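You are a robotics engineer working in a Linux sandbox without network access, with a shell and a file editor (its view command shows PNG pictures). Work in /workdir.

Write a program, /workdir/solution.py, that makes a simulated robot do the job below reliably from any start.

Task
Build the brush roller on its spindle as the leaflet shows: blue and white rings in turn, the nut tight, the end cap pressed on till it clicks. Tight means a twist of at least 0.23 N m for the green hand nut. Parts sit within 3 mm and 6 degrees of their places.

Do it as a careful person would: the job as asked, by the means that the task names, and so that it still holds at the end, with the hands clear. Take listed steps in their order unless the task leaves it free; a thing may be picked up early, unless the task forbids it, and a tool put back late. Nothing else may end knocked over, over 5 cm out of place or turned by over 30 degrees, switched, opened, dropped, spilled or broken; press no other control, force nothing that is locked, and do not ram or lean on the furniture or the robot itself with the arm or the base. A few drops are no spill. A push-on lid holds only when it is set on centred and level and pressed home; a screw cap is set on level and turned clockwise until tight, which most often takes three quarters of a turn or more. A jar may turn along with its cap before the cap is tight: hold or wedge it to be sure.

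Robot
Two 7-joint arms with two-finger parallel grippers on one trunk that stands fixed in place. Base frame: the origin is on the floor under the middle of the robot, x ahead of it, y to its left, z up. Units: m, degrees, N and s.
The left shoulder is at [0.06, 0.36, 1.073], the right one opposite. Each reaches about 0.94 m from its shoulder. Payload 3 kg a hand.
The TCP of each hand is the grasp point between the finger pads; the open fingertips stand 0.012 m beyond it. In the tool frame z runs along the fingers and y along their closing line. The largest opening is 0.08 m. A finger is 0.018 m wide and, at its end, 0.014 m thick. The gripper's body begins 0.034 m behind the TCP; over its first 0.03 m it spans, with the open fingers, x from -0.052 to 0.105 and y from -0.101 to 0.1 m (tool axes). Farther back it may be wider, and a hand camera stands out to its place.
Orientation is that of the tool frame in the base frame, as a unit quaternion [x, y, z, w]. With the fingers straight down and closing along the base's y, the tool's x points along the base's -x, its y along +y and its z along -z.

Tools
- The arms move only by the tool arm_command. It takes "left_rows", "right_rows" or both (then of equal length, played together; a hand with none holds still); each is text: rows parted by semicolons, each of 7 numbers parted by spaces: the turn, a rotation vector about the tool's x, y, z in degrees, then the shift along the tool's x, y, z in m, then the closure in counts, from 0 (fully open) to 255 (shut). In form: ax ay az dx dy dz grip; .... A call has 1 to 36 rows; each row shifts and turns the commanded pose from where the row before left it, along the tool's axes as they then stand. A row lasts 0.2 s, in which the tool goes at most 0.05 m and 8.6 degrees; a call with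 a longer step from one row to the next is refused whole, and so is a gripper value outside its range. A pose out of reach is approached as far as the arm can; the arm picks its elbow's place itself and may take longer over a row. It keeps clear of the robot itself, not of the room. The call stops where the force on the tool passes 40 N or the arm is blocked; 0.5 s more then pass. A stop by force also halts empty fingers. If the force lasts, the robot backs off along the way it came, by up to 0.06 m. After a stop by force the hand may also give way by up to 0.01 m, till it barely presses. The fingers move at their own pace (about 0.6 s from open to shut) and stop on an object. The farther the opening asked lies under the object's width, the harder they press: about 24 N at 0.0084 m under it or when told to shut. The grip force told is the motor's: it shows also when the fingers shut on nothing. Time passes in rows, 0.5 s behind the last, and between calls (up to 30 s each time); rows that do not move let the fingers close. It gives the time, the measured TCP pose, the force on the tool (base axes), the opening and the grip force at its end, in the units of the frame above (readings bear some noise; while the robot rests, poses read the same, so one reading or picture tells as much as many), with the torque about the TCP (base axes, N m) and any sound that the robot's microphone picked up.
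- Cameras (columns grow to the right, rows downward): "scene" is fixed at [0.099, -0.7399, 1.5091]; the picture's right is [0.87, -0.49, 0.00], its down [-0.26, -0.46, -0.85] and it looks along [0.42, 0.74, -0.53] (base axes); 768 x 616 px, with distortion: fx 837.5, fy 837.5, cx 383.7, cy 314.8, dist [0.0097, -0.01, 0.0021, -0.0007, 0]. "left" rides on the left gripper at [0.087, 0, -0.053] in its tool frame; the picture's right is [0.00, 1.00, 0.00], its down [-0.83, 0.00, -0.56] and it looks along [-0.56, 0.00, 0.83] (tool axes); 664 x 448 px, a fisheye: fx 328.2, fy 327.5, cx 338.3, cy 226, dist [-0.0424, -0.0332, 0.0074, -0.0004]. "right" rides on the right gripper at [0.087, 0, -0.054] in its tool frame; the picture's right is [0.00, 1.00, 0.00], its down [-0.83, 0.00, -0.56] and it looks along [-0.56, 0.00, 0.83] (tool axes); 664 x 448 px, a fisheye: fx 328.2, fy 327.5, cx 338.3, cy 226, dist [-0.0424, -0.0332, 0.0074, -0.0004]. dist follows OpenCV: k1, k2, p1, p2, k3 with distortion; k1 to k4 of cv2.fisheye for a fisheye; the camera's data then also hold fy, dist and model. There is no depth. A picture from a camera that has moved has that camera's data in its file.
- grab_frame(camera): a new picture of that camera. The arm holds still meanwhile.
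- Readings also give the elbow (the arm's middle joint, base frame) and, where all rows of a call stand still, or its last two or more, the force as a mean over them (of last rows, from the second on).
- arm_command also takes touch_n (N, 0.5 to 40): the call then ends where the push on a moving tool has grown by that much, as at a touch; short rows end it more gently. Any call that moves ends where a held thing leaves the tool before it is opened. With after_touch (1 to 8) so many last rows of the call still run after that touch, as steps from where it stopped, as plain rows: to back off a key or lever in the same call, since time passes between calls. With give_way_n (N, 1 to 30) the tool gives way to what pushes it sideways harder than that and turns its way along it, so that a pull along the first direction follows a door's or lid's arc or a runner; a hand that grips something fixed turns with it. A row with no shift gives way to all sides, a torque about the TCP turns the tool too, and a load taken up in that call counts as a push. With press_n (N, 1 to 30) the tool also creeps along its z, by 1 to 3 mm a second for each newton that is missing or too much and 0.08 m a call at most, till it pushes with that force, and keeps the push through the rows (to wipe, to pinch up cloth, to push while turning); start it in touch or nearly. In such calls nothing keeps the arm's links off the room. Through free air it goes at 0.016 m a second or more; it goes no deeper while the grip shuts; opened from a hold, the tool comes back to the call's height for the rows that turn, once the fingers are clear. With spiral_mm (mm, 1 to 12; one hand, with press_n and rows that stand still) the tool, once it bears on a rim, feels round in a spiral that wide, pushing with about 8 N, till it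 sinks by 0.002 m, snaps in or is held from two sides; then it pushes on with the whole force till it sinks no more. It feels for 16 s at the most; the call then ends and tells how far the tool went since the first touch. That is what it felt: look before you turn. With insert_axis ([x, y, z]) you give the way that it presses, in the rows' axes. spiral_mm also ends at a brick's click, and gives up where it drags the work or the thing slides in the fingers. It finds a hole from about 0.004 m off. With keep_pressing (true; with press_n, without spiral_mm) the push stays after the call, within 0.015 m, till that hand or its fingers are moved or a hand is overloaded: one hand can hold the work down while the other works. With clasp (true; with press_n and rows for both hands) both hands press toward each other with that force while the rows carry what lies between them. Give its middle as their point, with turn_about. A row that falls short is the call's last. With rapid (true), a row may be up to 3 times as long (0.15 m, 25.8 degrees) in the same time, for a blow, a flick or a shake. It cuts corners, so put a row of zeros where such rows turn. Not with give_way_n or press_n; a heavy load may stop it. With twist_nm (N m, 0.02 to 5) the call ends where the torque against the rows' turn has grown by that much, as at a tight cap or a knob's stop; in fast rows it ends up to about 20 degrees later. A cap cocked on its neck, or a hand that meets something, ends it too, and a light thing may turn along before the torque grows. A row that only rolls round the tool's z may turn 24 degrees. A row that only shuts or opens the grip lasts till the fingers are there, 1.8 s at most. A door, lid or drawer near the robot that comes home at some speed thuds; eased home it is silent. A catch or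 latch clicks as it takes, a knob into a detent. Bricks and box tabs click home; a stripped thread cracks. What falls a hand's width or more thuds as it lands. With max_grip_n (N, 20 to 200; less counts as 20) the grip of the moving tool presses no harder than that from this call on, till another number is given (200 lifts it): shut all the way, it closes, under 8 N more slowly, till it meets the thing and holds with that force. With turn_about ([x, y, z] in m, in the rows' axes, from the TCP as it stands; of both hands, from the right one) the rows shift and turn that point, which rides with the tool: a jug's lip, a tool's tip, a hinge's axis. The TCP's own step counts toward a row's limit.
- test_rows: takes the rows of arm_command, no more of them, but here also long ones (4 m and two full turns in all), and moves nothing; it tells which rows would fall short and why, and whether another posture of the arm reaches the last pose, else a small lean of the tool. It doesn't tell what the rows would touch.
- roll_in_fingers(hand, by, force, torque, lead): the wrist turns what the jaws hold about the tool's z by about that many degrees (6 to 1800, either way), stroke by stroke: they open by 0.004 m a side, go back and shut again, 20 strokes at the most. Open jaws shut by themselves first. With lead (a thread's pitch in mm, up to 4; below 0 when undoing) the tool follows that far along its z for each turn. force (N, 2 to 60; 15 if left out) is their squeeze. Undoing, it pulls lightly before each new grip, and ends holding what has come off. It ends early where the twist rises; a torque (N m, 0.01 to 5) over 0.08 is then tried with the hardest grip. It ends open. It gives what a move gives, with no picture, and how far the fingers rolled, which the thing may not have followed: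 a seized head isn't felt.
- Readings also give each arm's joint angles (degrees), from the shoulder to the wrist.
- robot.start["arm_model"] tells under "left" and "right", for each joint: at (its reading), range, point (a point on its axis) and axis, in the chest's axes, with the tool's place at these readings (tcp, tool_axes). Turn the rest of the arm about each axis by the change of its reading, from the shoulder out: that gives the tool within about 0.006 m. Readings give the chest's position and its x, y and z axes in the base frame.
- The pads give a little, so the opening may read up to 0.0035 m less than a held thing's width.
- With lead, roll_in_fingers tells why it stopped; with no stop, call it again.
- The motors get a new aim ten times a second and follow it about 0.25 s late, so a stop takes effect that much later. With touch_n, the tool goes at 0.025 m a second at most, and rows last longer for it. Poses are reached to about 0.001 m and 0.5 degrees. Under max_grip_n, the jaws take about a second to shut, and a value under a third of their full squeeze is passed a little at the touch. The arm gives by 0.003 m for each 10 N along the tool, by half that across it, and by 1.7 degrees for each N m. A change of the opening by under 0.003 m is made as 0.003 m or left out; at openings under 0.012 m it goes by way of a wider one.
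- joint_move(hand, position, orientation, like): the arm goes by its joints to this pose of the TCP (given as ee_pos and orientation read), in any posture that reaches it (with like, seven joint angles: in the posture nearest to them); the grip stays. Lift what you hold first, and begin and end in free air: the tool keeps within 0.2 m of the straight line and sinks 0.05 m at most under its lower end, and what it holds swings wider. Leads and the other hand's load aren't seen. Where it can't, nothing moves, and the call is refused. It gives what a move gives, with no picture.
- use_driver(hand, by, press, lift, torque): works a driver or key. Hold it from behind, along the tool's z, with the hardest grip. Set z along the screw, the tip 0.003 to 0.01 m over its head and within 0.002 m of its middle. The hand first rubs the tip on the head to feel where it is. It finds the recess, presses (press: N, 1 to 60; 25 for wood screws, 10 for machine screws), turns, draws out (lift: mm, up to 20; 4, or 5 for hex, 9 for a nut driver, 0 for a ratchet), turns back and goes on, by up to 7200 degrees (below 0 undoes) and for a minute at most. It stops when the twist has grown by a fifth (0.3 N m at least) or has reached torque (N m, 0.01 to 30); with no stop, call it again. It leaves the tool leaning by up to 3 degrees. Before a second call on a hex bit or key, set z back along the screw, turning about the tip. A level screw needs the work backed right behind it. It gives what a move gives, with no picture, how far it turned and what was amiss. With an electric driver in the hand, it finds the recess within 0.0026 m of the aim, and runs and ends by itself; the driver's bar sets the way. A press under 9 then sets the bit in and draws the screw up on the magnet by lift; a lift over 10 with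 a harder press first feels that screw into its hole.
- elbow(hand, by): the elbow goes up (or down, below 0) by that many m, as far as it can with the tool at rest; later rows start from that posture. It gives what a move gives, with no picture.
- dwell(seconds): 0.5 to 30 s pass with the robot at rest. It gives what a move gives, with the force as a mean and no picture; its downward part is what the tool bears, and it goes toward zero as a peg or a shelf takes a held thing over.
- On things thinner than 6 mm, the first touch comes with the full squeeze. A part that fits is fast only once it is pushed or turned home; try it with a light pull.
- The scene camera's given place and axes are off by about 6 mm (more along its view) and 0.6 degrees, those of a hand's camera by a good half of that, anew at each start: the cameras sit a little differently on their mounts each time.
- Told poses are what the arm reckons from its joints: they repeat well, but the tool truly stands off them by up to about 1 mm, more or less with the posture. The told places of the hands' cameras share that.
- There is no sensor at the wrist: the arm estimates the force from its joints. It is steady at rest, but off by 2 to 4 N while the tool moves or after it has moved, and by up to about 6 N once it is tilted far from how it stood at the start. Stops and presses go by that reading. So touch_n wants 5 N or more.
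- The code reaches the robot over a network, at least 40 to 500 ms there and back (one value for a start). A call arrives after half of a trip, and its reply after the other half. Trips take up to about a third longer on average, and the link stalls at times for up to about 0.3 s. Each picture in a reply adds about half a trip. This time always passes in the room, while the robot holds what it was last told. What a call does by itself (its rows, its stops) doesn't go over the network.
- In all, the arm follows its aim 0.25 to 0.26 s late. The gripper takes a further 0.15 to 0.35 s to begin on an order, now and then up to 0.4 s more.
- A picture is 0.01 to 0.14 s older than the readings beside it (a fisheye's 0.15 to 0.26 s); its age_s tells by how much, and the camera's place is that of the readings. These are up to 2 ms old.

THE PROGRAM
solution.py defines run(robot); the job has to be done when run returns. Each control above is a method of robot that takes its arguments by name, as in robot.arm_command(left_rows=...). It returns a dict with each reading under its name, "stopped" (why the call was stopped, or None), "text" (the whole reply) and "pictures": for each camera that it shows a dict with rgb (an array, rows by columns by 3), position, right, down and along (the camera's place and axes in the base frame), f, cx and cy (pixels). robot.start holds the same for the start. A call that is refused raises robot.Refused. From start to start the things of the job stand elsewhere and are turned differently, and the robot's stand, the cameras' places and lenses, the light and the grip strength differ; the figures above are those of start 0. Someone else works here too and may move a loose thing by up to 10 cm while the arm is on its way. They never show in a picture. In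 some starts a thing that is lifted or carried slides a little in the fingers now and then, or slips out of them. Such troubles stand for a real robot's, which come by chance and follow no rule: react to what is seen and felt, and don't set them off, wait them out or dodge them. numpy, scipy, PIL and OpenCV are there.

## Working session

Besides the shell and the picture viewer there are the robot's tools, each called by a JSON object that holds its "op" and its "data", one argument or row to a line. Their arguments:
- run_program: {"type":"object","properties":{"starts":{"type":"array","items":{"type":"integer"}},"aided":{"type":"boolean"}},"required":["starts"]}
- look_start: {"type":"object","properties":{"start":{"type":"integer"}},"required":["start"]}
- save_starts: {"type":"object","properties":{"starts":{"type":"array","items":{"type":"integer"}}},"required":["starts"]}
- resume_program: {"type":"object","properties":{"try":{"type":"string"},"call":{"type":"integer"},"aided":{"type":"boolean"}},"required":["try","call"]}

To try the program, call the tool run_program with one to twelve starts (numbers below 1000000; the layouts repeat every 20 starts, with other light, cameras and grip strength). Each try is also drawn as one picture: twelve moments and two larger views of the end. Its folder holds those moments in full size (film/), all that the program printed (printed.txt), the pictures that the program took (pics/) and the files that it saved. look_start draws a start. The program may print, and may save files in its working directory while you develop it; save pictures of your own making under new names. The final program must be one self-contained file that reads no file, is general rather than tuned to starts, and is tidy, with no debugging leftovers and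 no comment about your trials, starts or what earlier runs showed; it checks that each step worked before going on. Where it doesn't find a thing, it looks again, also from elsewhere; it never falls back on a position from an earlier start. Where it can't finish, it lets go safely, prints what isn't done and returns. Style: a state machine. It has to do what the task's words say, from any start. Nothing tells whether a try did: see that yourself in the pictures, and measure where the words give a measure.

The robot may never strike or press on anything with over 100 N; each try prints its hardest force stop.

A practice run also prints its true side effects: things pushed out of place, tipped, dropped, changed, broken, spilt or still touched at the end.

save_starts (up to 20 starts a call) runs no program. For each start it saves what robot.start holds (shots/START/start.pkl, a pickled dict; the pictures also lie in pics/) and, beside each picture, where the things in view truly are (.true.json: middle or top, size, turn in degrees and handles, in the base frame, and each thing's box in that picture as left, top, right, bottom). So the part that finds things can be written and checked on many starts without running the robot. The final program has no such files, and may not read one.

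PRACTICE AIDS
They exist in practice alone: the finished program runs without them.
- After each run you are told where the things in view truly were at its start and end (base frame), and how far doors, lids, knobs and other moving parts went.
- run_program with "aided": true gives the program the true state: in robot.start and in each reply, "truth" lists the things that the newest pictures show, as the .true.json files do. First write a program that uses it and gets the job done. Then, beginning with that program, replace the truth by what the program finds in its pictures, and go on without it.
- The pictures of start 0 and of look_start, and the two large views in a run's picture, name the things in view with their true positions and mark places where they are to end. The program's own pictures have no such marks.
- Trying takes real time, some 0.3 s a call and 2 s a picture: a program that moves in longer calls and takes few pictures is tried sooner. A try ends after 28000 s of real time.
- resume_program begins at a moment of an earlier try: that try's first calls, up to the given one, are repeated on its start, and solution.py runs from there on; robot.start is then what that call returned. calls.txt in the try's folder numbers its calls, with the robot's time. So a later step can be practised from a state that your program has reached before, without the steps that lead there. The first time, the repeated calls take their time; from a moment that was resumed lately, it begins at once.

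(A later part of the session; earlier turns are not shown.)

```bash
cd /workdir && cat dev/src/a_head.py dev/src/b_view.py
```

```text
"""Builds the brush roller on its spindle.

A state machine: survey the table with the hand cameras, then for each part in the
leaflet's order find it, grasp it, thread it on the spindle, fasten it and check it.
Lengths are metres, angles degrees, poses are in the robot's base frame.
"""
from collections import Counter, namedtuple
from dataclasses import dataclass, field, replace
from itertools import product

import cv2
import numpy as np
from scipy.optimize import least_squares
from scipy.spatial import cKDTree
from scipy.spatial.transform import Rotation

# ---------------------------------------------------------------- the kit

# bore: half its width; chamfers and recess (of the rim behind the face): at the bottom and at the top
Shape = namedtuple("Shape", "label radius height bore keyed chamfers recess hub lobes ripple hues",
                   defaults=(False, (0.0002, 0.0002), (0.0, 0.0), 0.0, 0, 0.0, None))
SHAPES = {
    "cog": Shape("yellow drive cog", 0.0259, 0.012, 0.0064, True, recess=(0.0011, 0.0003), lobes=20, ripple=0.0014,
                 hues=(42, 70)),
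    "blue": Shape("blue brush ring", 0.0276, 0.016, 0.0064, True, recess=(0.0013, 0.001), hub=0.0126, hues=(205, 245)),
    "white": Shape("white brush ring", 0.0276, 0.016, 0.0064, True, recess=(0.0017, 0.0005), hub=0.0126),
    "spacer": Shape("orange spacer", 0.0143, 0.012, 0.0074, False, (0.0006, 0.0004), (0.0007, 0.0), hues=(13, 35)),
    "disc": Shape("black guard disc", 0.0277, 0.009, 0.0064, True),
    "bush": Shape("brass bush", 0.0117, 0.012, 0.0042, False, (0.0006, 0.0004), (0.0006, 0.0), hues=(35, 62)),
    "nut": Shape("green hand nut", 0.0177, 0.015, 0.0039, False, (0.0008, 0.0006), (0.0035, 0.0), lobes=8,
                 ripple=0.0014, hues=(110, 155)),
    "cap": Shape("red end cap", 0.0082, 0.015, 0.0, False, (0.0002, 0.0015), (0.0005, 0.0), hues=(-20, 13)),
}
ORDER = ("cog", "blue", "spacer", "white", "spacer", "blue", "spacer", "white",
         "spacer", "blue", "disc", "bush", "nut", "cap")
ONE_WAY_UP = ("nut", "cap")

BOARD_HALF = np.array([0.14, 0.33])
BOARD_THICKNESS, BOARD_BEVEL = 0.010, 0.0023
PLATE_HALF = 0.06
PLATE_TOP, COLLAR_TOP, SHOULDER, TIP = 0.014, 0.036, 0.187, 0.223  # over the stand's foot
COLLAR_RADIUS, SHAFT_FLATS, STUD_RADIUS = 0.018, 0.006, 0.004

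# ---------------------------------------------------------------- the gripper

FINGERTIP, PALM, FINGER_HALF, FINGER_THICKNESS, MAX_OPENING = 0.012, 0.034, 0.009, 0.014, 0.08
CAMERA = np.array([0.087, 0.0, -0.053])
TOUCH = 6  # N

UP = np.array([0.0, 0.0, 1.0])
FINGERS_DOWN = np.diag([-1.0, 1.0, -1.0])


# ---------------------------------------------------------------- geometry

def unit(v):
    v = np.asarray(v, float)
    return v / (np.linalg.norm(v, axis=-1, keepdims=True) + 1e-12)


def turn(rotvec):
    return cv2.Rodrigues(np.asarray(rotvec, float).reshape(3, 1))[0]


def rotvec(R):
    return Rotation.from_matrix(R).as_rotvec()


def about_z(degrees):
    return turn(UP * np.radians(degrees))


def swing(a, b):
    """The shortest rotation that takes direction a to direction b."""
    axis = np.cross(a, b)
    if np.linalg.norm(axis) < 1e-9 and a @ b < 0:
        axis = np.cross(a, [0.6, 0.8, 0.1])
    return turn(unit(axis) * np.arccos(np.clip(a @ b, -1, 1)))


def angle(a, b):
    return float(np.degrees(np.arccos(np.clip(unit(a) @ unit(b), -1, 1))))


def turn_between(Ra, Rb):
    return float(np.degrees(np.linalg.norm(rotvec(Ra.T @ Rb))))


def wrap(degrees, period=360.0):
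    return (degrees + period / 2) % period - period / 2


def bearing(v):
    return float(np.degrees(np.arctan2(v[1], v[0])))


def pointing_down(yaw, lean=0.0):
    """Tool axes with the fingers down; a positive lean raises the camera's side."""
    return about_z(yaw) @ FINGERS_DOWN @ turn([0, np.radians(lean), 0])


def between(pose_a, pose_b, step, step_degrees):
    """Poses along the straight way from a to b, without a itself."""
    (pa, Ra), (pb, Rb) = pose_a, pose_b
    w = rotvec(Ra.T @ Rb)
    n = int(np.ceil(max(1, np.linalg.norm(pb - pa) / step, turn_between(Ra, Rb) / step_degrees)))
    return [(pa + (pb - pa) * i / n, Ra @ turn(w * i / n)) for i in range(1, n + 1)]


@dataclass(eq=False)
class Part:
    """A part's pose: the third column of axes is its axis, the first points at a bore's corner."""
    kind: str
    centre: np.ndarray
    axes: np.ndarray = field(default_factory=lambda: np.eye(3))
    quality: float = 0.0

    @property
    def shape(self):
        return SHAPES[self.kind]

    @property
    def axis(self):
        return self.axes[:, 2]

    @property
    def on_rim(self):
        return abs(self.axis[2]) < 0.5

    @property
    def half_rise(self):
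        """Half of its extent in height."""
        upright = abs(self.axis[2])
        return self.shape.height / 2 * upright + self.shape.radius * np.sqrt(max(0, 1 - upright ** 2))

    def flipped(self):
        return replace(self, axes=self.axes * [1, -1, -1])

    def seen_from(self, p, R):
        return replace(self, centre=R.T @ (self.centre - p), axes=R.T @ self.axes)

    def carried_to(self, p, R):
        return replace(self, centre=p + R @ self.centre, axes=R @ self.axes)


@dataclass
class Stand:
    """The spindle stand; yaw points at a corner of the hexagonal shaft."""
    foot: np.ndarray
    yaw: float

    def at(self, height):
        return self.foot + UP * height


# ---------------------------------------------------------------- pictures

OPPONENTS = np.array([[1 / 3, 1.2, 0.6], [1 / 3, -1.2, 0.6], [1 / 3, 0, -1.2]], np.float32)


class View:
    """A hand camera's picture with its fisheye model and its corrected pose."""

    def __init__(self, picture, mount, tool, opening, gain):
        self.rgb = np.asarray(picture["rgb"])
        self.focal = np.array([picture["f"], picture["fy"]], float)
        self.middle = np.array([picture["cx"], picture["cy"]], float)
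        self.dist = np.array(picture["dist"], float)
        told = Rotation.from_matrix(np.array([picture["right"], picture["down"], picture["along"]]).T).as_matrix()
        self.told = np.array(picture["position"], float), told
        self.tool, self.opening, self.gain = tool, opening, gain
        self._smooth, self._slopes = cv2.GaussianBlur(self.rgb, (0, 0), 0.8), {}
        self.remount(mount)

    def remount(self, mount):
        self.origin = self.told[0] + self.told[1] @ mount[:3]
        self.R = self.told[1] @ turn(mount[3:])

    def _stretch(self, theta):
        t, k = theta * theta, self.dist
        return 1 + t * (k[0] + t * (k[1] + t * (k[2] + t * k[3])))

    def project(self, points):
        q = (points - self.origin) @ self.R
        r = np.hypot(q[..., 0], q[..., 1]) + 1e-12
        theta = np.minimum(np.arctan2(r, q[..., 2]), 1.5)
        return q[..., :2] * (theta * self._stretch(theta) / r)[..., None] * self.focal + self.middle

    def local_rays(self, pixels):
        m = (np.asarray(pixels, float) - self.middle) / self.focal
        bent = np.linalg.norm(m, axis=-1) + 1e-12
        theta = bent
        for _ in range(12):
            theta = bent / self._stretch(theta)
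        return np.concatenate([m * (np.sin(theta) / bent)[..., None], np.cos(theta)[..., None]], -1)

    def rays(self, pixels):
        return self.local_rays(pixels) @ self.R.T

    def sees(self, points):
        """Which points fall in the picture, clear of the gripper's own fingers and body."""
        u, v = np.moveaxis(self.project(points), -1, 0)
        rows, columns = self.rgb.shape[:2]
        inside = (u > 2) & (u < columns - 3) & (v > 2) & (v < rows - 3)
        return inside & self.is_open(unit(points - self.origin), np.linalg.norm(points - self.origin, axis=-1))

    def is_open(self, rays, reach=1.0):
        """Which rays lie within the lens's circle and pass the gripper on their way."""
        p, R = self.tool
        d, o = rays @ R, (self.origin - p) @ R
        free = rays @ self.R[:, 2] > np.cos(np.radians(53))
        for x in (-FINGER_HALF - 0.003, FINGER_HALF + 0.003):
            way = (x - o[0]) / np.minimum(d[..., 0], -1e-6)
            at = o + d * way[..., None]
            out, z = np.abs(at[..., 1]) - self.opening / 2, at[..., 2]
            finger = (z < FINGERTIP + 0.004) & (out > -0.003) & (out < FINGER_THICKNESS + 0.004 + 0.8 * np.maximum(0, -z))
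            free &= (way > reach - 0.016) | ~finger & (z > -PALM + 0.008)
        return free

    def open_mask(self):
        rows, columns = self.rgb.shape[:2]
        return self.is_open(self.rays(np.mgrid[0:columns, 0:rows].T))

    def colours(self, points):
        """The white-balanced colours at a list or a grid of points."""
        pixels = self.project(points).astype(np.float32).reshape(len(points), -1, 2)
        found = cv2.remap(self._smooth, pixels, None, cv2.INTER_LINEAR)
        return (found * self.gain).astype(np.float32).reshape(points.shape)

    def edge_strength(self, pixels, normals, blur):
        """How plainly, from 0 to 1, the colour changes across the normals at these pixels."""
        if blur not in self._slopes:
            shade = np.log(self.rgb.astype(np.float32) + 20) @ OPPONENTS
            shade = cv2.GaussianBlur(shade, (0, 0), blur) * np.hypot(blur, 0.8) * 2.5
            self._slopes[blur] = [cv2.Sobel(shade, -1, *order, scale=1 / 8) for order in ((1, 0), (0, 1))]
        across, down = (cv2.remap(slope, pixels.astype(np.float32), None, cv2.INTER_LINEAR) for slope in self._slopes[blur])
        step = across * normals[..., :1] + down * normals[..., 1:]
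        step = np.sqrt(np.einsum("...i,...i->...", step, step))
        return step / (step + 0.5)


# ---------------------------------------------------------------- calibrating the cameras

def matched_rays(views):
    """Features seen in two views: the views' numbers and the two rays in the cameras' axes."""
    sift, matcher = cv2.SIFT_create(contrastThreshold=0.02, enable_precise_upscale=True), cv2.BFMatcher()
    features = []
    for view in views:
        grey = cv2.cvtColor(view.rgb, cv2.COLOR_RGB2GRAY)
        keys, marks = sift.detectAndCompute(grey, cv2.erode(view.open_mask().astype(np.uint8), np.ones((7, 7))))
        features.append((view.local_rays(np.array([key.pt for key in keys]).reshape(-1, 2)), marks))
    pairs = []
    for a, (rays_a, marks_a) in enumerate(features):
        for b, (rays_b, marks_b) in enumerate(features[:a]):
            if min(len(rays_a), len(rays_b)) < 10:
                continue
            normal = unit(np.cross(views[b].origin - views[a].origin, rays_a @ views[a].R.T))
            allowed = np.abs(normal @ views[b].R @ rays_b.T) < 0.04
            for best in matcher.knnMatch(marks_a, marks_b, k=2, mask=allowed.astype(np.uint8)):
                if len(best) == 2 and best[0].distance < min(0.7 * best[1].distance, 260):
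                    pairs.append([a, b, *rays_a[best[0].queryIdx], *rays_b[best[0].trainIdx]])
    return np.array(pairs).reshape(-1, 8)


def triangulate(views, pairs):
    """Where the paired rays meet, by what angle they miss each other, and the angle between them."""
    origins, axes = np.array([v.origin for v in views]), np.array([v.R for v in views])
    a, b = pairs[:, 0].astype(int), pairs[:, 1].astype(int)
    da, db = np.einsum("nij,nj->ni", axes[a], pairs[:, 2:5]), np.einsum("nij,nj->ni", axes[b], pairs[:, 5:8])
    base, normal = origins[b] - origins[a], np.cross(da, db)
    spread = np.linalg.norm(normal, axis=1) + 1e-9
    depth = np.sum(np.cross(base, db) * normal, 1) / spread ** 2
    lever = np.hypot(np.linalg.norm(np.cross(base, da), axis=1), np.linalg.norm(np.cross(base, db), axis=1))
    return origins[a] + da * depth[:, None], np.sum(base * normal, 1) / lever, np.where(depth > 0.05, spread, 0)


def calibrate(views):
    """Finds how a hand's camera truly sits on its mount; also gives the points that it saw."""
    pairs = matched_rays(views)
    pairs = pairs[triangulate(views, pairs)[2] > 0.03]
    usual = np.array([0.003] * 3 + [0.005] * 3)

    def misses(mount):
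        for view in views:
            view.remount(mount)
        return np.r_[triangulate(views, pairs)[1] / 0.001, 0.5 * mount / usual]

    mount = np.zeros(6)
    for scale in (6.0, 2.0, 0.8):
        mount = least_squares(misses, mount, loss="cauchy", f_scale=scale, x_scale=usual).x
    fits = np.abs(misses(mount)[:-6]) < 1.5
    points, _, spread = triangulate(views, pairs)
    return mount, points[fits & (spread > 0.2)]
```

```bash
cd /workdir && cat dev/src/b_vz_fit.py dev/src/c_motion.py
```

```text
# ---------------------------------------------------------------- fitting outlines to edges
# An outline is an array of short strokes (two points each) with a weight for each stroke.

def rim_strokes(radius, z, count=48):
    """Strokes round the z axis; radius may be a function of the angle."""
    a = (np.arange(count)[:, None] + [0.45, 0.55]) * 2 * np.pi / count
    r = radius(a) if callable(radius) else radius
    return np.stack([r * np.cos(a), r * np.sin(a), np.full_like(a, z)], -1)


def line_strokes(a, b, count):
    share = (np.arange(count)[:, None] + [0.45, 0.55]) / count
    return np.asarray(a) + share[..., None] * np.subtract(b, a)


def hexagon(flats):
    return lambda a: flats / np.cos(a % (np.pi / 3) - np.pi / 6)


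def joined(pieces):
    return (np.concatenate([strokes for strokes, _ in pieces]),
            np.concatenate([np.broadcast_to(weight, len(strokes)) for strokes, weight in pieces]))


def flanks(radius, bottom, top, eye, count):
    """The two lines along which an upright cylinder meets the background."""
    half = np.arccos(min(1.0, radius / np.hypot(eye[0], eye[1])))
    angles = np.arctan2(eye[1], eye[0]) + np.array([half, -half])
    return np.concatenate([line_strokes([x, y, bottom], [x, y, top], count)
                           for x, y in zip(radius * np.cos(angles), radius * np.sin(angles))])


def turned_rims(profile, eye, ripple=lambda a: 0.0, count=48):
    """The rims of a turned body that the eye sees; its profile lists radius and height from the bottom up."""
    normals = [(0, -1)] + [(z1 - z0, r0 - r1) for (r0, z0), (r1, z1) in zip(profile, profile[1:])] + [(0, 1)]
    pieces = []
    for i, (radius, z) in enumerate(profile):
        strokes = rim_strokes(lambda a: radius - ripple(a), z, count)
        to_eye = eye - strokes[:, 0]
        outward = np.sum(unit(strokes[:, 0, :2]) * to_eye[:, :2], axis=1)
        below, above = (n[0] * outward + n[1] * to_eye[:, 2] > 0 for n in normals[i:i + 2])
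        pieces.append((strokes, np.where(below != above, 1.0, 0.15 * below) * 48 / count))
    return pieces


def part_outline(part, eye, detailed=True, phase=0.0):
    """Without detail, lobes and hexagons are taken as circles; phase is the angle at which a lobe lies."""
    shape, eye = part.shape, (eye - part.centre) @ part.axes
    r, (low, high) = shape.radius, shape.chamfers
    bottom, top = shape.recess[0] - shape.height / 2, shape.height / 2 - shape.recess[1]
    pieces = turned_rims([(r - low, bottom), (r, bottom + low), (r, top - high), (r - high, top)], eye,
                         lambda a: shape.ripple * (1 - detailed * np.cos(shape.lobes * (a - phase))) / 2,
                         max(48, 6 * shape.lobes))
    pieces.append((flanks(r - shape.ripple / 4, bottom + low, top - high, eye, 6), min(1.0, 0.7 * shape.height / r)))
    face, facing = np.copysign(shape.height / 2, eye[2]), float(abs(eye[2]) - top > 0.2 * np.linalg.norm(eye))
    if shape.hub:
        pieces = [(strokes, weight * 0.5) for strokes, weight in pieces] + [(rim_strokes(shape.hub, face), facing)]
    if shape.bore:
        bore = hexagon(shape.bore) if shape.keyed and detailed else shape.bore * (1.05 if shape.keyed else 1)
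        pieces.append((rim_strokes(bore, face, 36), facing * (1.0 if shape.keyed else 0.5)))
    strokes, weights = joined(pieces)
    return strokes @ part.axes.T + part.centre, weights


def climb(score, root, rounds=8, crowd=120):
    """A cross-entropy search from zero for the best score; root spans the first trials."""
    rng, mean, cover = np.random.default_rng(0), np.zeros(len(root)), root @ root.T
    for _ in range(rounds):
        steps = rng.standard_normal((crowd, len(root))) @ np.linalg.cholesky(cover).T
        steps[0] = 0
        best = steps[np.argsort(-score(mean + steps))[:12]]
        mean = mean + best.mean(0)
        cover = 0.25 * cover + 0.75 * (np.atleast_2d(np.cov(best.T)) + 0.3 * np.outer(best.mean(0), best.mean(0)))
    return mean


def traced(outline, x, view):
    """The strokes that a view shows: which they are, and their pixels, normals and weights."""
    strokes, weights = outline(x, view)
    shown = (weights > 0) & view.sees(strokes[:, 0])
    ends = view.project(strokes[shown])
    return shown, ends[:, 0], unit(ends[:, 1] - ends[:, 0])[:, ::-1] * [1, -1], weights[shown]


def edge_score(outline, x, views, blur):
    total = weight = 0.0
    for view in views:
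        shown, pixels, normals, weights = traced(outline, x, view)
        if shown.any():
            total += view.edge_strength(pixels[None], normals, blur)[0] @ weights
            weight += weights.sum()
    return total / max(weight, 20.0)


def fit_edges(outline, x, spread, views, blurs, near=False, pull=0.003, anchor=None):
    """Adjusts the numbers x, each by about its spread, till outline(x, view) lies on the pictures' edges.

    The pictures are blurred less at each step; near says that x is right to a pixel or two already.
    """
    x, spread = np.array(x, float), np.array(spread, float)
    anchor = x if anchor is None else np.array(anchor, float)
    for step, blur in enumerate(blurs):
        traces = []
        for view in views:
            shown, pixels, normals, weights = traced(outline, x, view)
            if shown.any():
                moved = [view.project(outline(x + nudge, view)[0][shown, 0]) for nudge in np.diag(spread) * 0.01]
                traces.append((view, pixels, normals.astype(np.float32), weights, (np.array(moved) - pixels) * 100))
        if not traces:
            break
        total = max(sum(trace[3].sum() for trace in traces), 20.0)
        root = np.eye(len(x))
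        if step or near:
            across = np.hstack([np.sum(slopes * normals, -1) * np.sqrt(weights) for _, _, normals, weights, slopes in traces])
            root = np.linalg.cholesky(np.linalg.inv(across @ across.T / total / (0.4 + 0.6 * blur) ** 2 + root))

        def score(trials):
            found = sum(view.edge_strength(pixels + np.tensordot(trials, slopes, 1), normals, blur) @ weights
                        for view, pixels, normals, weights, slopes in traces)
            return found / total - pull * np.sum((trials + (x - anchor) / spread) ** 2, axis=1)

        x = x + climb(score, root, crowd=120 if step or near else 240) * spread
    return x, edge_score(outline, x, views, blurs[-1])


def base_frame(view):
    return np.zeros(3), np.eye(3)


def tool_frame(view):
    return view.tool


def fit_hexagon(part, views, frame):
    """Turns the part about its axis till its first axis points at a corner of its bore."""
    spins = np.arange(-30, 30, 1.5)
    slack = np.mgrid[-1:2, -1:2, -1:2].reshape(3, -1, 1, 1, 1) * 0.6
    scores = np.zeros(len(spins))
    for view in views:
        seen = part.carried_to(*frame(view))
        face = np.copysign(part.shape.height / 2, (view.origin - seen.centre) @ seen.axis)
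        strokes = rim_strokes(hexagon(part.shape.bore), face, 48)
        ends = view.project(np.array([strokes @ (seen.axes @ about_z(spin)).T for spin in spins]) + seen.centre)
        normals = unit(ends[:, :, 1] - ends[:, :, 0])[..., ::-1] * [1, -1]
        pixels = ends[:, :, 0] + slack[0] * [1, 0] + slack[1] * [0, 1] + slack[2] * normals
        strength = view.edge_strength(pixels.reshape(-1, 48, 2), np.tile(normals, (len(pixels), 1, 1)), 0.7)
        scores += np.sqrt(strength).mean(1).reshape(-1, len(spins)).max(0)
    peak = np.maximum(0, scores - np.percentile(scores, 60))
    return replace(part, axes=part.axes @ turn(UP * np.angle(peak @ np.exp(6j * np.radians(spins))) / 6))


def fit_part(part, views, shifts, tilts, frame=base_frame):
    """Refines a part's pose; shifts and tilts list the vectors by about which it may move and turn.

    frame gives, for each view, the frame in which the part's pose is told.
    """
    shape = part.shape
    moves = np.array([[*shift, 0, 0, 0] for shift in shifts] + [[0, 0, 0, *np.radians(tilt)] for tilt in tilts])
    axes, count = part.axes, len(moves)

    def posed(x):
        move = x[:count] @ moves
        return replace(part, centre=part.centre + move[:3], axes=turn(move[3:]) @ axes)

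    def outline(x, view):
        return part_outline(posed(x).carried_to(*frame(view)), view.origin, len(x) > count, x[-1])

    x = np.r_[fit_edges(outline, np.zeros(count), np.ones(count), views, (4, 2, 1.2))[0], 0.0]
    if shape.keyed:
        axes = turn(x[:count] @ moves[:, 3:]).T @ fit_hexagon(posed(x), views, frame).axes
    if shape.lobes:
        x = max((np.r_[x[:count], phase] for phase in np.arange(8) * np.pi / 4 / shape.lobes),
                key=lambda trial: edge_score(outline, trial, views, 1.2))
    x, quality = fit_edges(outline, x, np.r_[np.ones(count), 0.05], views, (1.2, 0.7), True,
                           anchor=np.r_[np.zeros(count), x[-1]])
    part = replace(posed(x), quality=quality)
    return fit_hexagon(part, views, frame) if shape.keyed else part


def slab_outline(stand, half, bottom, top, eye):
    """The rim of a rectangular slab."""
    axes = about_z(stand.yaw)
    eye = (eye - stand.foot) @ axes
    corners = np.array([[1, 1, 0], [-1, 1, 0], [-1, -1, 0], [1, -1, 0]]) * np.r_[half, 0]
    pieces = []
    for a, b in zip(corners, np.roll(corners, -1, 0)):
        facing = (eye - a) @ (a + b) > 0
        pieces += [(line_strokes(a + UP * top, b + UP * top, 24), 0.3 if facing else 1.0),
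                   (line_strokes(a + UP * bottom, b + UP * bottom, 24), float(facing))]
    strokes, weights = joined(pieces)
    return strokes @ axes.T + stand.foot, weights


def spindle_outline(stand, eye, bare_from):
    """The stud and the hexagonal shaft, from the height bare_from upwards."""
    axes = about_z(stand.yaw)
    eye = (eye - stand.foot) @ axes
    neck = TIP - 0.003
    rims = turned_rims([(STUD_RADIUS, SHOULDER), (STUD_RADIUS, neck), (STUD_RADIUS - 0.001, TIP)], eye, count=24)
    pieces = [(strokes, weights * 0.5) for strokes, weights in rims[1:]]
    bottom = max(bare_from, SHOULDER + 0.002)
    pieces.append((flanks(STUD_RADIUS, bottom, neck, eye, 20), min(1.0, (neck - bottom) / 0.015)))
    if bare_from < SHOULDER - 0.01:
        for a in np.radians(np.arange(0, 360, 60)):
            corner = np.array([np.cos(a), np.sin(a), 0]) * SHAFT_FLATS / np.cos(np.pi / 6)
            left, right = (np.array([np.cos(b), np.sin(b), 0]) @ (eye - corner) > 0 for b in (a - np.pi / 6, a + np.pi / 6))
            line = line_strokes(corner + UP * max(bare_from, SHOULDER - 0.05), corner + UP * (SHOULDER - 0.004), 16)
            pieces.append((line, min(1.0, (SHOULDER - bare_from) / 0.05) * (0.7 if left != right else 0.25 * left)))
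    strokes, weights = joined(pieces)
    return strokes @ axes.T + stand.foot, weights


def fit_spindle(stand, views, bare_from, spread=0.002):
    def outline(x, view):
        return spindle_outline(Stand(x, stand.yaw), view.origin, bare_from)

    foot, quality = fit_edges(outline, stand.foot, [spread, spread, 0.0015], views, (2.5, 1.2, 0.7))
    return Stand(foot, stand.yaw), quality


# ---------------------------------------------------------------- the room and the arms

def hand_spheres():
    """Spheres (x, y, z, radius) in the tool frame that cover the gripper's body and the wrist."""
    s = [(0, y, -0.054, 0.021) for y in np.linspace(-0.083, 0.083, 11)]
    s += [(0, y, z, 0.029) for y in np.linspace(-0.076, 0.076, 7) for z in (-0.075, -0.095)]
    s += [(0, y, -0.128, 0.028) for y in (-0.065, 0.065)]
    s += [(-0.041, y, z, 0.015) for y in (-0.01, 0.01) for z in (-0.056, -0.075)]
    s += [(0.09, 0, -0.067, 0.022), (0.065, 0, -0.079, 0.012), (0.044, 0, -0.089, 0.012)]
    s += [(0, 0, z, r) for z, r in ((-0.125, 0.046), (-0.16, 0.048), (-0.2, 0.052), (-0.245, 0.052))]
    return np.array(s, float)


def finger_spheres(opening):
    inner, outer = opening / 2, opening / 2 + FINGER_THICKNESS
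    s = [(x, side * y, z, 0) for side in (-1, 1) for x in (-FINGER_HALF, 0, FINGER_HALF)
         for y in (inner, (inner + outer) / 2, outer) for z in (FINGERTIP, 0.003, -0.006)]
    s += [(0, side * (inner + 0.016), -0.022, 0.012) for side in (-1, 1)]
    return np.array(s, float)


def placed(spheres, p, R):
    return np.c_[spheres[:, :3] @ R.T + p, spheres[:, 3]]


def prism_distance(sideways, above):
    """Signed distance to a body that reaches down for ever, from its distances in plan and height."""
    return np.hypot(np.maximum(sideways, 0), np.maximum(above, 0)) + np.minimum(np.maximum(sideways, above), 0)


def rectangle_distance(points, centre, yaw, half):
    d = np.abs(((points - centre) @ about_z(yaw))[..., :2]) - half
    return prism_distance(d[..., 0], d[..., 1])


class Room:
    """What is known of the table and the things on it."""
    BODY = hand_spheres() + [0, 0, 0, 0.003]

    def __init__(self):
        self.stand = None
        self.board = None  # a Stand too: the middle of its top, and its yaw
        self.parts = []
        self.clutter = None  # tree of points on the leaflet and the towels
        self.stack = COLLAR_TOP
        self.ground = None  # which cells of PLAN are table or board where a part could lie

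    @property
    def table(self):
        return self.board.foot[2] - BOARD_THICKNESS

    @property
    def safe_height(self):
        return self.stand.foot[2] + TIP + 0.09

    def outside_board(self, points):
        return rectangle_distance(points, self.board.foot, self.board.yaw, BOARD_HALF)

    def outside_plate(self, points):
        return rectangle_distance(points, self.stand.foot, self.stand.yaw, PLATE_HALF)

    def floor_under(self, points):
        return (self.table + BOARD_THICKNESS * (self.outside_board(points) < 0)
                + PLATE_TOP * (self.outside_plate(points) < 0))

    def missing(self, kinds):
        """How many parts of these kinds are not on the map."""
        return Counter(kinds) - Counter(part.kind for part in self.parts)

    def is_vacant(self, spot):
        """Whether neither the spindle nor a known part stands at a spot."""
        taken = [(self.stand.foot, COLLAR_RADIUS + 0.005)] + [(part.centre, 0.7 * part.shape.radius) for part in self.parts]
        return all(np.linalg.norm((spot - centre)[:2]) > radius for centre, radius in taken)

    def bare_board(self):
        """Points all over the board, clear of its rim and of the stand."""
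        grid = np.mgrid[-1:1:40j, -1:1:90j, 0:1].reshape(3, -1).T * np.r_[BOARD_HALF - 0.01, 0]
        points = self.board.foot + grid @ about_z(self.board.yaw).T
        return points[self.outside_plate(points) > 0.02] if self.stand else points

    def spindle_hides(self, eye, points):
        """Which points the spindle, with what is on it, hides from the eye."""
        hidden, to_eye, to_axis = False, eye - points, (self.stand.foot - points)[..., :2]
        share = np.sum(to_axis * to_eye[..., :2], -1) / (np.sum(to_eye[..., :2] ** 2, -1) + 1e-9)
        for radius, height in ((0.011, TIP + 0.005), (0.033 if self.stack > COLLAR_TOP else 0.022, self.stack + 0.004)):
            below_top = np.clip((self.stand.foot[2] + height - points[..., 2]) / to_eye[..., 2], 0, 1)
            nearest = to_eye[..., :2] * np.clip(share, 0, below_top)[..., None]
            hidden |= np.linalg.norm(to_axis - nearest, axis=-1) < radius
        return hidden

    def clearance(self, spheres, ignore=None, spindle=True):
        """Each sphere's room to the surfaces and, with safety margins taken off, to the things."""
        points, radius = spheres[:, :3], spheres[:, 3]
        z, foot = points[:, 2], self.stand.foot
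        surfaces = np.minimum(z - self.table, prism_distance(self.outside_board(points) - 0.002, z - self.board.foot[2]))
        surfaces = np.minimum(surfaces, prism_distance(self.outside_plate(points) - 0.003, z - foot[2] - PLATE_TOP))
        things = np.full(len(points), 1.0)
        if spindle:
            off_axis = np.linalg.norm(points[:, :2] - foot[:2], axis=1)
            things = np.minimum(prism_distance(off_axis - SHAFT_FLATS, z - foot[2] - TIP) - 0.014,
                                prism_distance(off_axis - 0.028, z - foot[2] - self.stack) - 0.006)
        for part in self.parts:
            if part is not ignore:
                sideways = np.linalg.norm(points[:, :2] - part.centre[:2], axis=1) - part.shape.radius
                things = np.minimum(things, prism_distance(sideways, z - part.centre[2] - part.half_rise) - 0.003)
        if self.clutter is not None:
            things = np.minimum(things, self.clutter.query(points, distance_upper_bound=0.15)[0] - 0.012)
        return surfaces - radius, things - radius

    def hand_clearance(self, p, R, opening, ignore=None):
        surfaces, things = self.clearance(placed(np.vstack([self.BODY, finger_spheres(opening)]), p, R), ignore)
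        return surfaces.min(), things.min()


class Arm:
    """The kinematics of one arm; it follows a path as the controller does, with the least joint motion."""
    FOREARM = ((0, 0, 0.055), (0, 0.04, 0.055), (0, 0.08, 0.055), (0.05, 0.085, 0.044), (0.09, 0.08, 0.04),
               (0.13, 0.07, 0.04), (0.17, 0.055, 0.043), (0.21, 0.02, 0.06), (0.26, 0, 0.06), (0.31, 0, 0.06))

    def __init__(self, start, name):
        model = start["arm_model"][name]
        chest, origin = np.array(start["chest axes"]).T, np.array(start["chest position"])
        self.side = 1 if name == "left" else -1
        self.zero = np.radians(model["at"])
        self.limits = np.radians(model["range"])
        self.points = np.array(model["point"]) @ chest.T + origin
        self.axes = unit(np.array(model["axis"]) @ chest.T)
        self.tool = chest @ model["tcp"] + origin, Rotation.from_matrix(chest @ np.array(model["tool_axes"]).T).as_matrix()
        self.shoulder = self.points[0]

    def forward(self, q):
        R, t = np.eye(3), np.zeros(3)
        points, axes = np.empty((7, 3)), np.empty((7, 3))
        for i in range(7):
            points[i], axes[i] = R @ self.points[i] + t, R @ self.axes[i]
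            R = R @ turn(self.axes[i] * (q[i] - self.zero[i]))
            t = points[i] - R @ self.points[i]
        return R @ self.tool[0] + t, R @ self.tool[1], points, axes

    def solve(self, q, p, R, elbow_out=None, rounds=6):
        """Joint angles near q for a pose, None if out of reach; elbow_out leans the elbow away from the trunk."""
        for _ in range(rounds):
            p0, R0, points, axes = self.forward(q)
            J = np.vstack([np.cross(axes, p0 - points).T, axes.T])
            error = np.r_[p - p0, cv2.Rodrigues(R @ R0.T)[0].ravel()]
            if elbow_out is not None:
                J = np.vstack([J, np.r_[np.cross(axes[:3], axes[3])[:, 2], np.zeros(4)]])
                error = np.r_[error, -self.side * np.sin(np.radians(elbow_out)) - axes[3, 2]]
            if np.abs(error).max() < 1e-3:
                margin = np.radians([8, 8, 8, 16, 8, 8, 10])
                return q if np.all((q > self.limits[:, 0] + margin) & (q < self.limits[:, 1] - margin)) else None
            step = J.T @ np.linalg.solve(J @ J.T + 1e-4 * np.eye(len(J)), error)
            q = q + step * min(1.0, 0.5 / np.abs(step).max())
        return None

    def posture(self, p, R, elbow_out=0.0):
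        """The plain elbow-up posture for a pose."""
        if np.linalg.norm(p - R[:, 2] * 0.207 - self.shoulder) > 0.805:
            return None
        q = np.radians([-self.side * bearing(p - self.shoulder), 25, 0, 100, 0, 55, 0])
        _, R0, _, axes = self.forward(q)
        x = swing(R[:, 2], R0[:, 2]) @ R[:, 0]
        roll = np.degrees(np.arctan2(np.cross(R0[:, 0], x) @ axes[6], R0[:, 0] @ x))
        middle = np.degrees(self.limits[6].mean())
        q[6] = np.radians(middle + wrap(roll - middle))
        return self.solve(q, p, R, elbow_out, rounds=25)

    def spheres(self, q):
        _, _, points, axes = self.forward(q)
        back, inward = self.side * axes[4], -self.side * axes[5]
        return np.array([[*(points[4] + back * b + inward * i), r] for b, i, r in self.FOREARM] + [[*points[3], 0.08]])

    def follow(self, q, poses, room, opening, ignore=None, spindle=True, margin=0.0):
        """The joint angles at the end of a path through the poses, None if it is out of reach or not clear."""
        here = self.forward(q)[:2]
        gripper = np.vstack([room.BODY, finger_spheres(opening)])
        for goal in poses:
            for p, R in between(here, goal, 0.025, 10):
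                q = self.solve(q, p, R)
                if q is None:
                    return None
                surfaces, things = room.clearance(np.vstack([placed(gripper, p, R), self.spheres(q)]), ignore, spindle)
                if surfaces.min() < -0.001 or things.min() < margin - 0.001:
                    return None
            here = goal
        return q


class Hand:
    """One arm with its gripper and camera, as the job commands it."""

    def __init__(self, robot, name):
        self.robot, self.name = robot, name
        self.arm = Arm(robot.start, name)
        self.closure = 0
        self.mount = np.zeros(6)  # the camera's shift and turn on its mount
        self.gain = np.ones(3)  # its white balance
        self.heard = ""
        self.read(robot.start)

    def read(self, reply):
        """Takes in a reply's readings; True if nothing stopped the call."""
        self.p = np.array(reply[self.name + "_ee_pos"], float)
        self.R = Rotation.from_quat(reply[self.name + "_orientation"]).as_matrix()
        self.q = np.radians(reply[self.name + "_joint angles"])
        self.width = reply[self.name + "_width"]
        self.stopped = reply.get("stopped") or ""
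        self.heard += "".join(line for line in reply.get("text", "").splitlines() if line.startswith("heard"))
        return not self.stopped

    def is_at(self, p, R):
        return np.linalg.norm(self.p - p) < 0.005 and turn_between(self.R, R) < 3

    def send(self, rows, **options):
        """Plays rows of six numbers; True if nothing stopped them."""
        for first in range(0, len(rows), 36):
            text = "; ".join(" ".join(f"{v:.6f}" for v in row) + f" {self.closure}" for row in rows[first:first + 36])
            if not self.read(self.robot.arm_command(**{self.name + "_rows": text}, **options)):
                return False
        return True

    def travel(self, poses, step=0.04, rest=0, **options):
        """Goes straight from pose to pose, then stands still for rest rows."""
        rows, (p, R) = [], (self.p, self.R)
        for goal in poses:
            for p1, R1 in between((p, R), goal, step, 7.5):
                rows.append([*np.degrees(rotvec(R.T @ R1)), *(R.T @ (p1 - p))])
                p, R = p1, R1
        return self.send(rows + [np.zeros(6)] * rest, **options)

    def move(self, p, R=None, **options):
        return self.travel([(p, self.R if R is None else R)], **options)

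    def lower_to(self, p, R):
        """Goes down gently, and on again after a touch as long as it gets any farther."""
        for _ in range(3):
            before = self.p
            if self.move(p, R, step=0.005, touch_n=TOUCH + 1) or np.linalg.norm(self.p - before) < 0.001:
                break

    def rise_to(self, height):
        return self.p[2] > height - 0.002 or self.move(np.r_[self.p[:2], height], step=0.03)

    def jump(self, p, R, q=None):
        """Goes by the joints to a pose high over the table, in the posture q or else the plain one."""
        q = self.arm.posture(p, R, 10) if q is None else q
        try:
            self.read(self.robot.joint_move(
                hand=self.name, position=p.tolist(), orientation=Rotation.from_matrix(R).as_quat().tolist(),
                like=np.degrees(self.q if q is None else q).tolist()))
        except self.robot.Refused:
            self.move(p, R)
        return self.is_at(p, R)

    def press(self, newtons, rows=3, **options):
        """Pushes straight down."""
        self.send([np.zeros(6)] * rows, press_n=newtons, insert_axis=(self.R.T @ -UP).tolist(), **options)

    def set_opening(self, opening):
        self.closure = int(np.clip(round(255 * (1 - opening / MAX_OPENING)), 0, 255))

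    def jaws(self, opening):
        self.set_opening(opening)
        self.send([np.zeros(6)])

    def holds(self, kind):
        return -0.005 < self.width - 2 * SHAPES[kind].radius < 0.002

    def look_from(self, p, R):
        """Goes to a pose and takes a picture, once the arm has come to rest."""
        self.move(p, R, rest=2)
        picture = self.robot.grab_frame(camera=self.name)["pictures"][self.name]
        return View(picture, self.mount, (self.p, self.R), self.width, self.gain)
```

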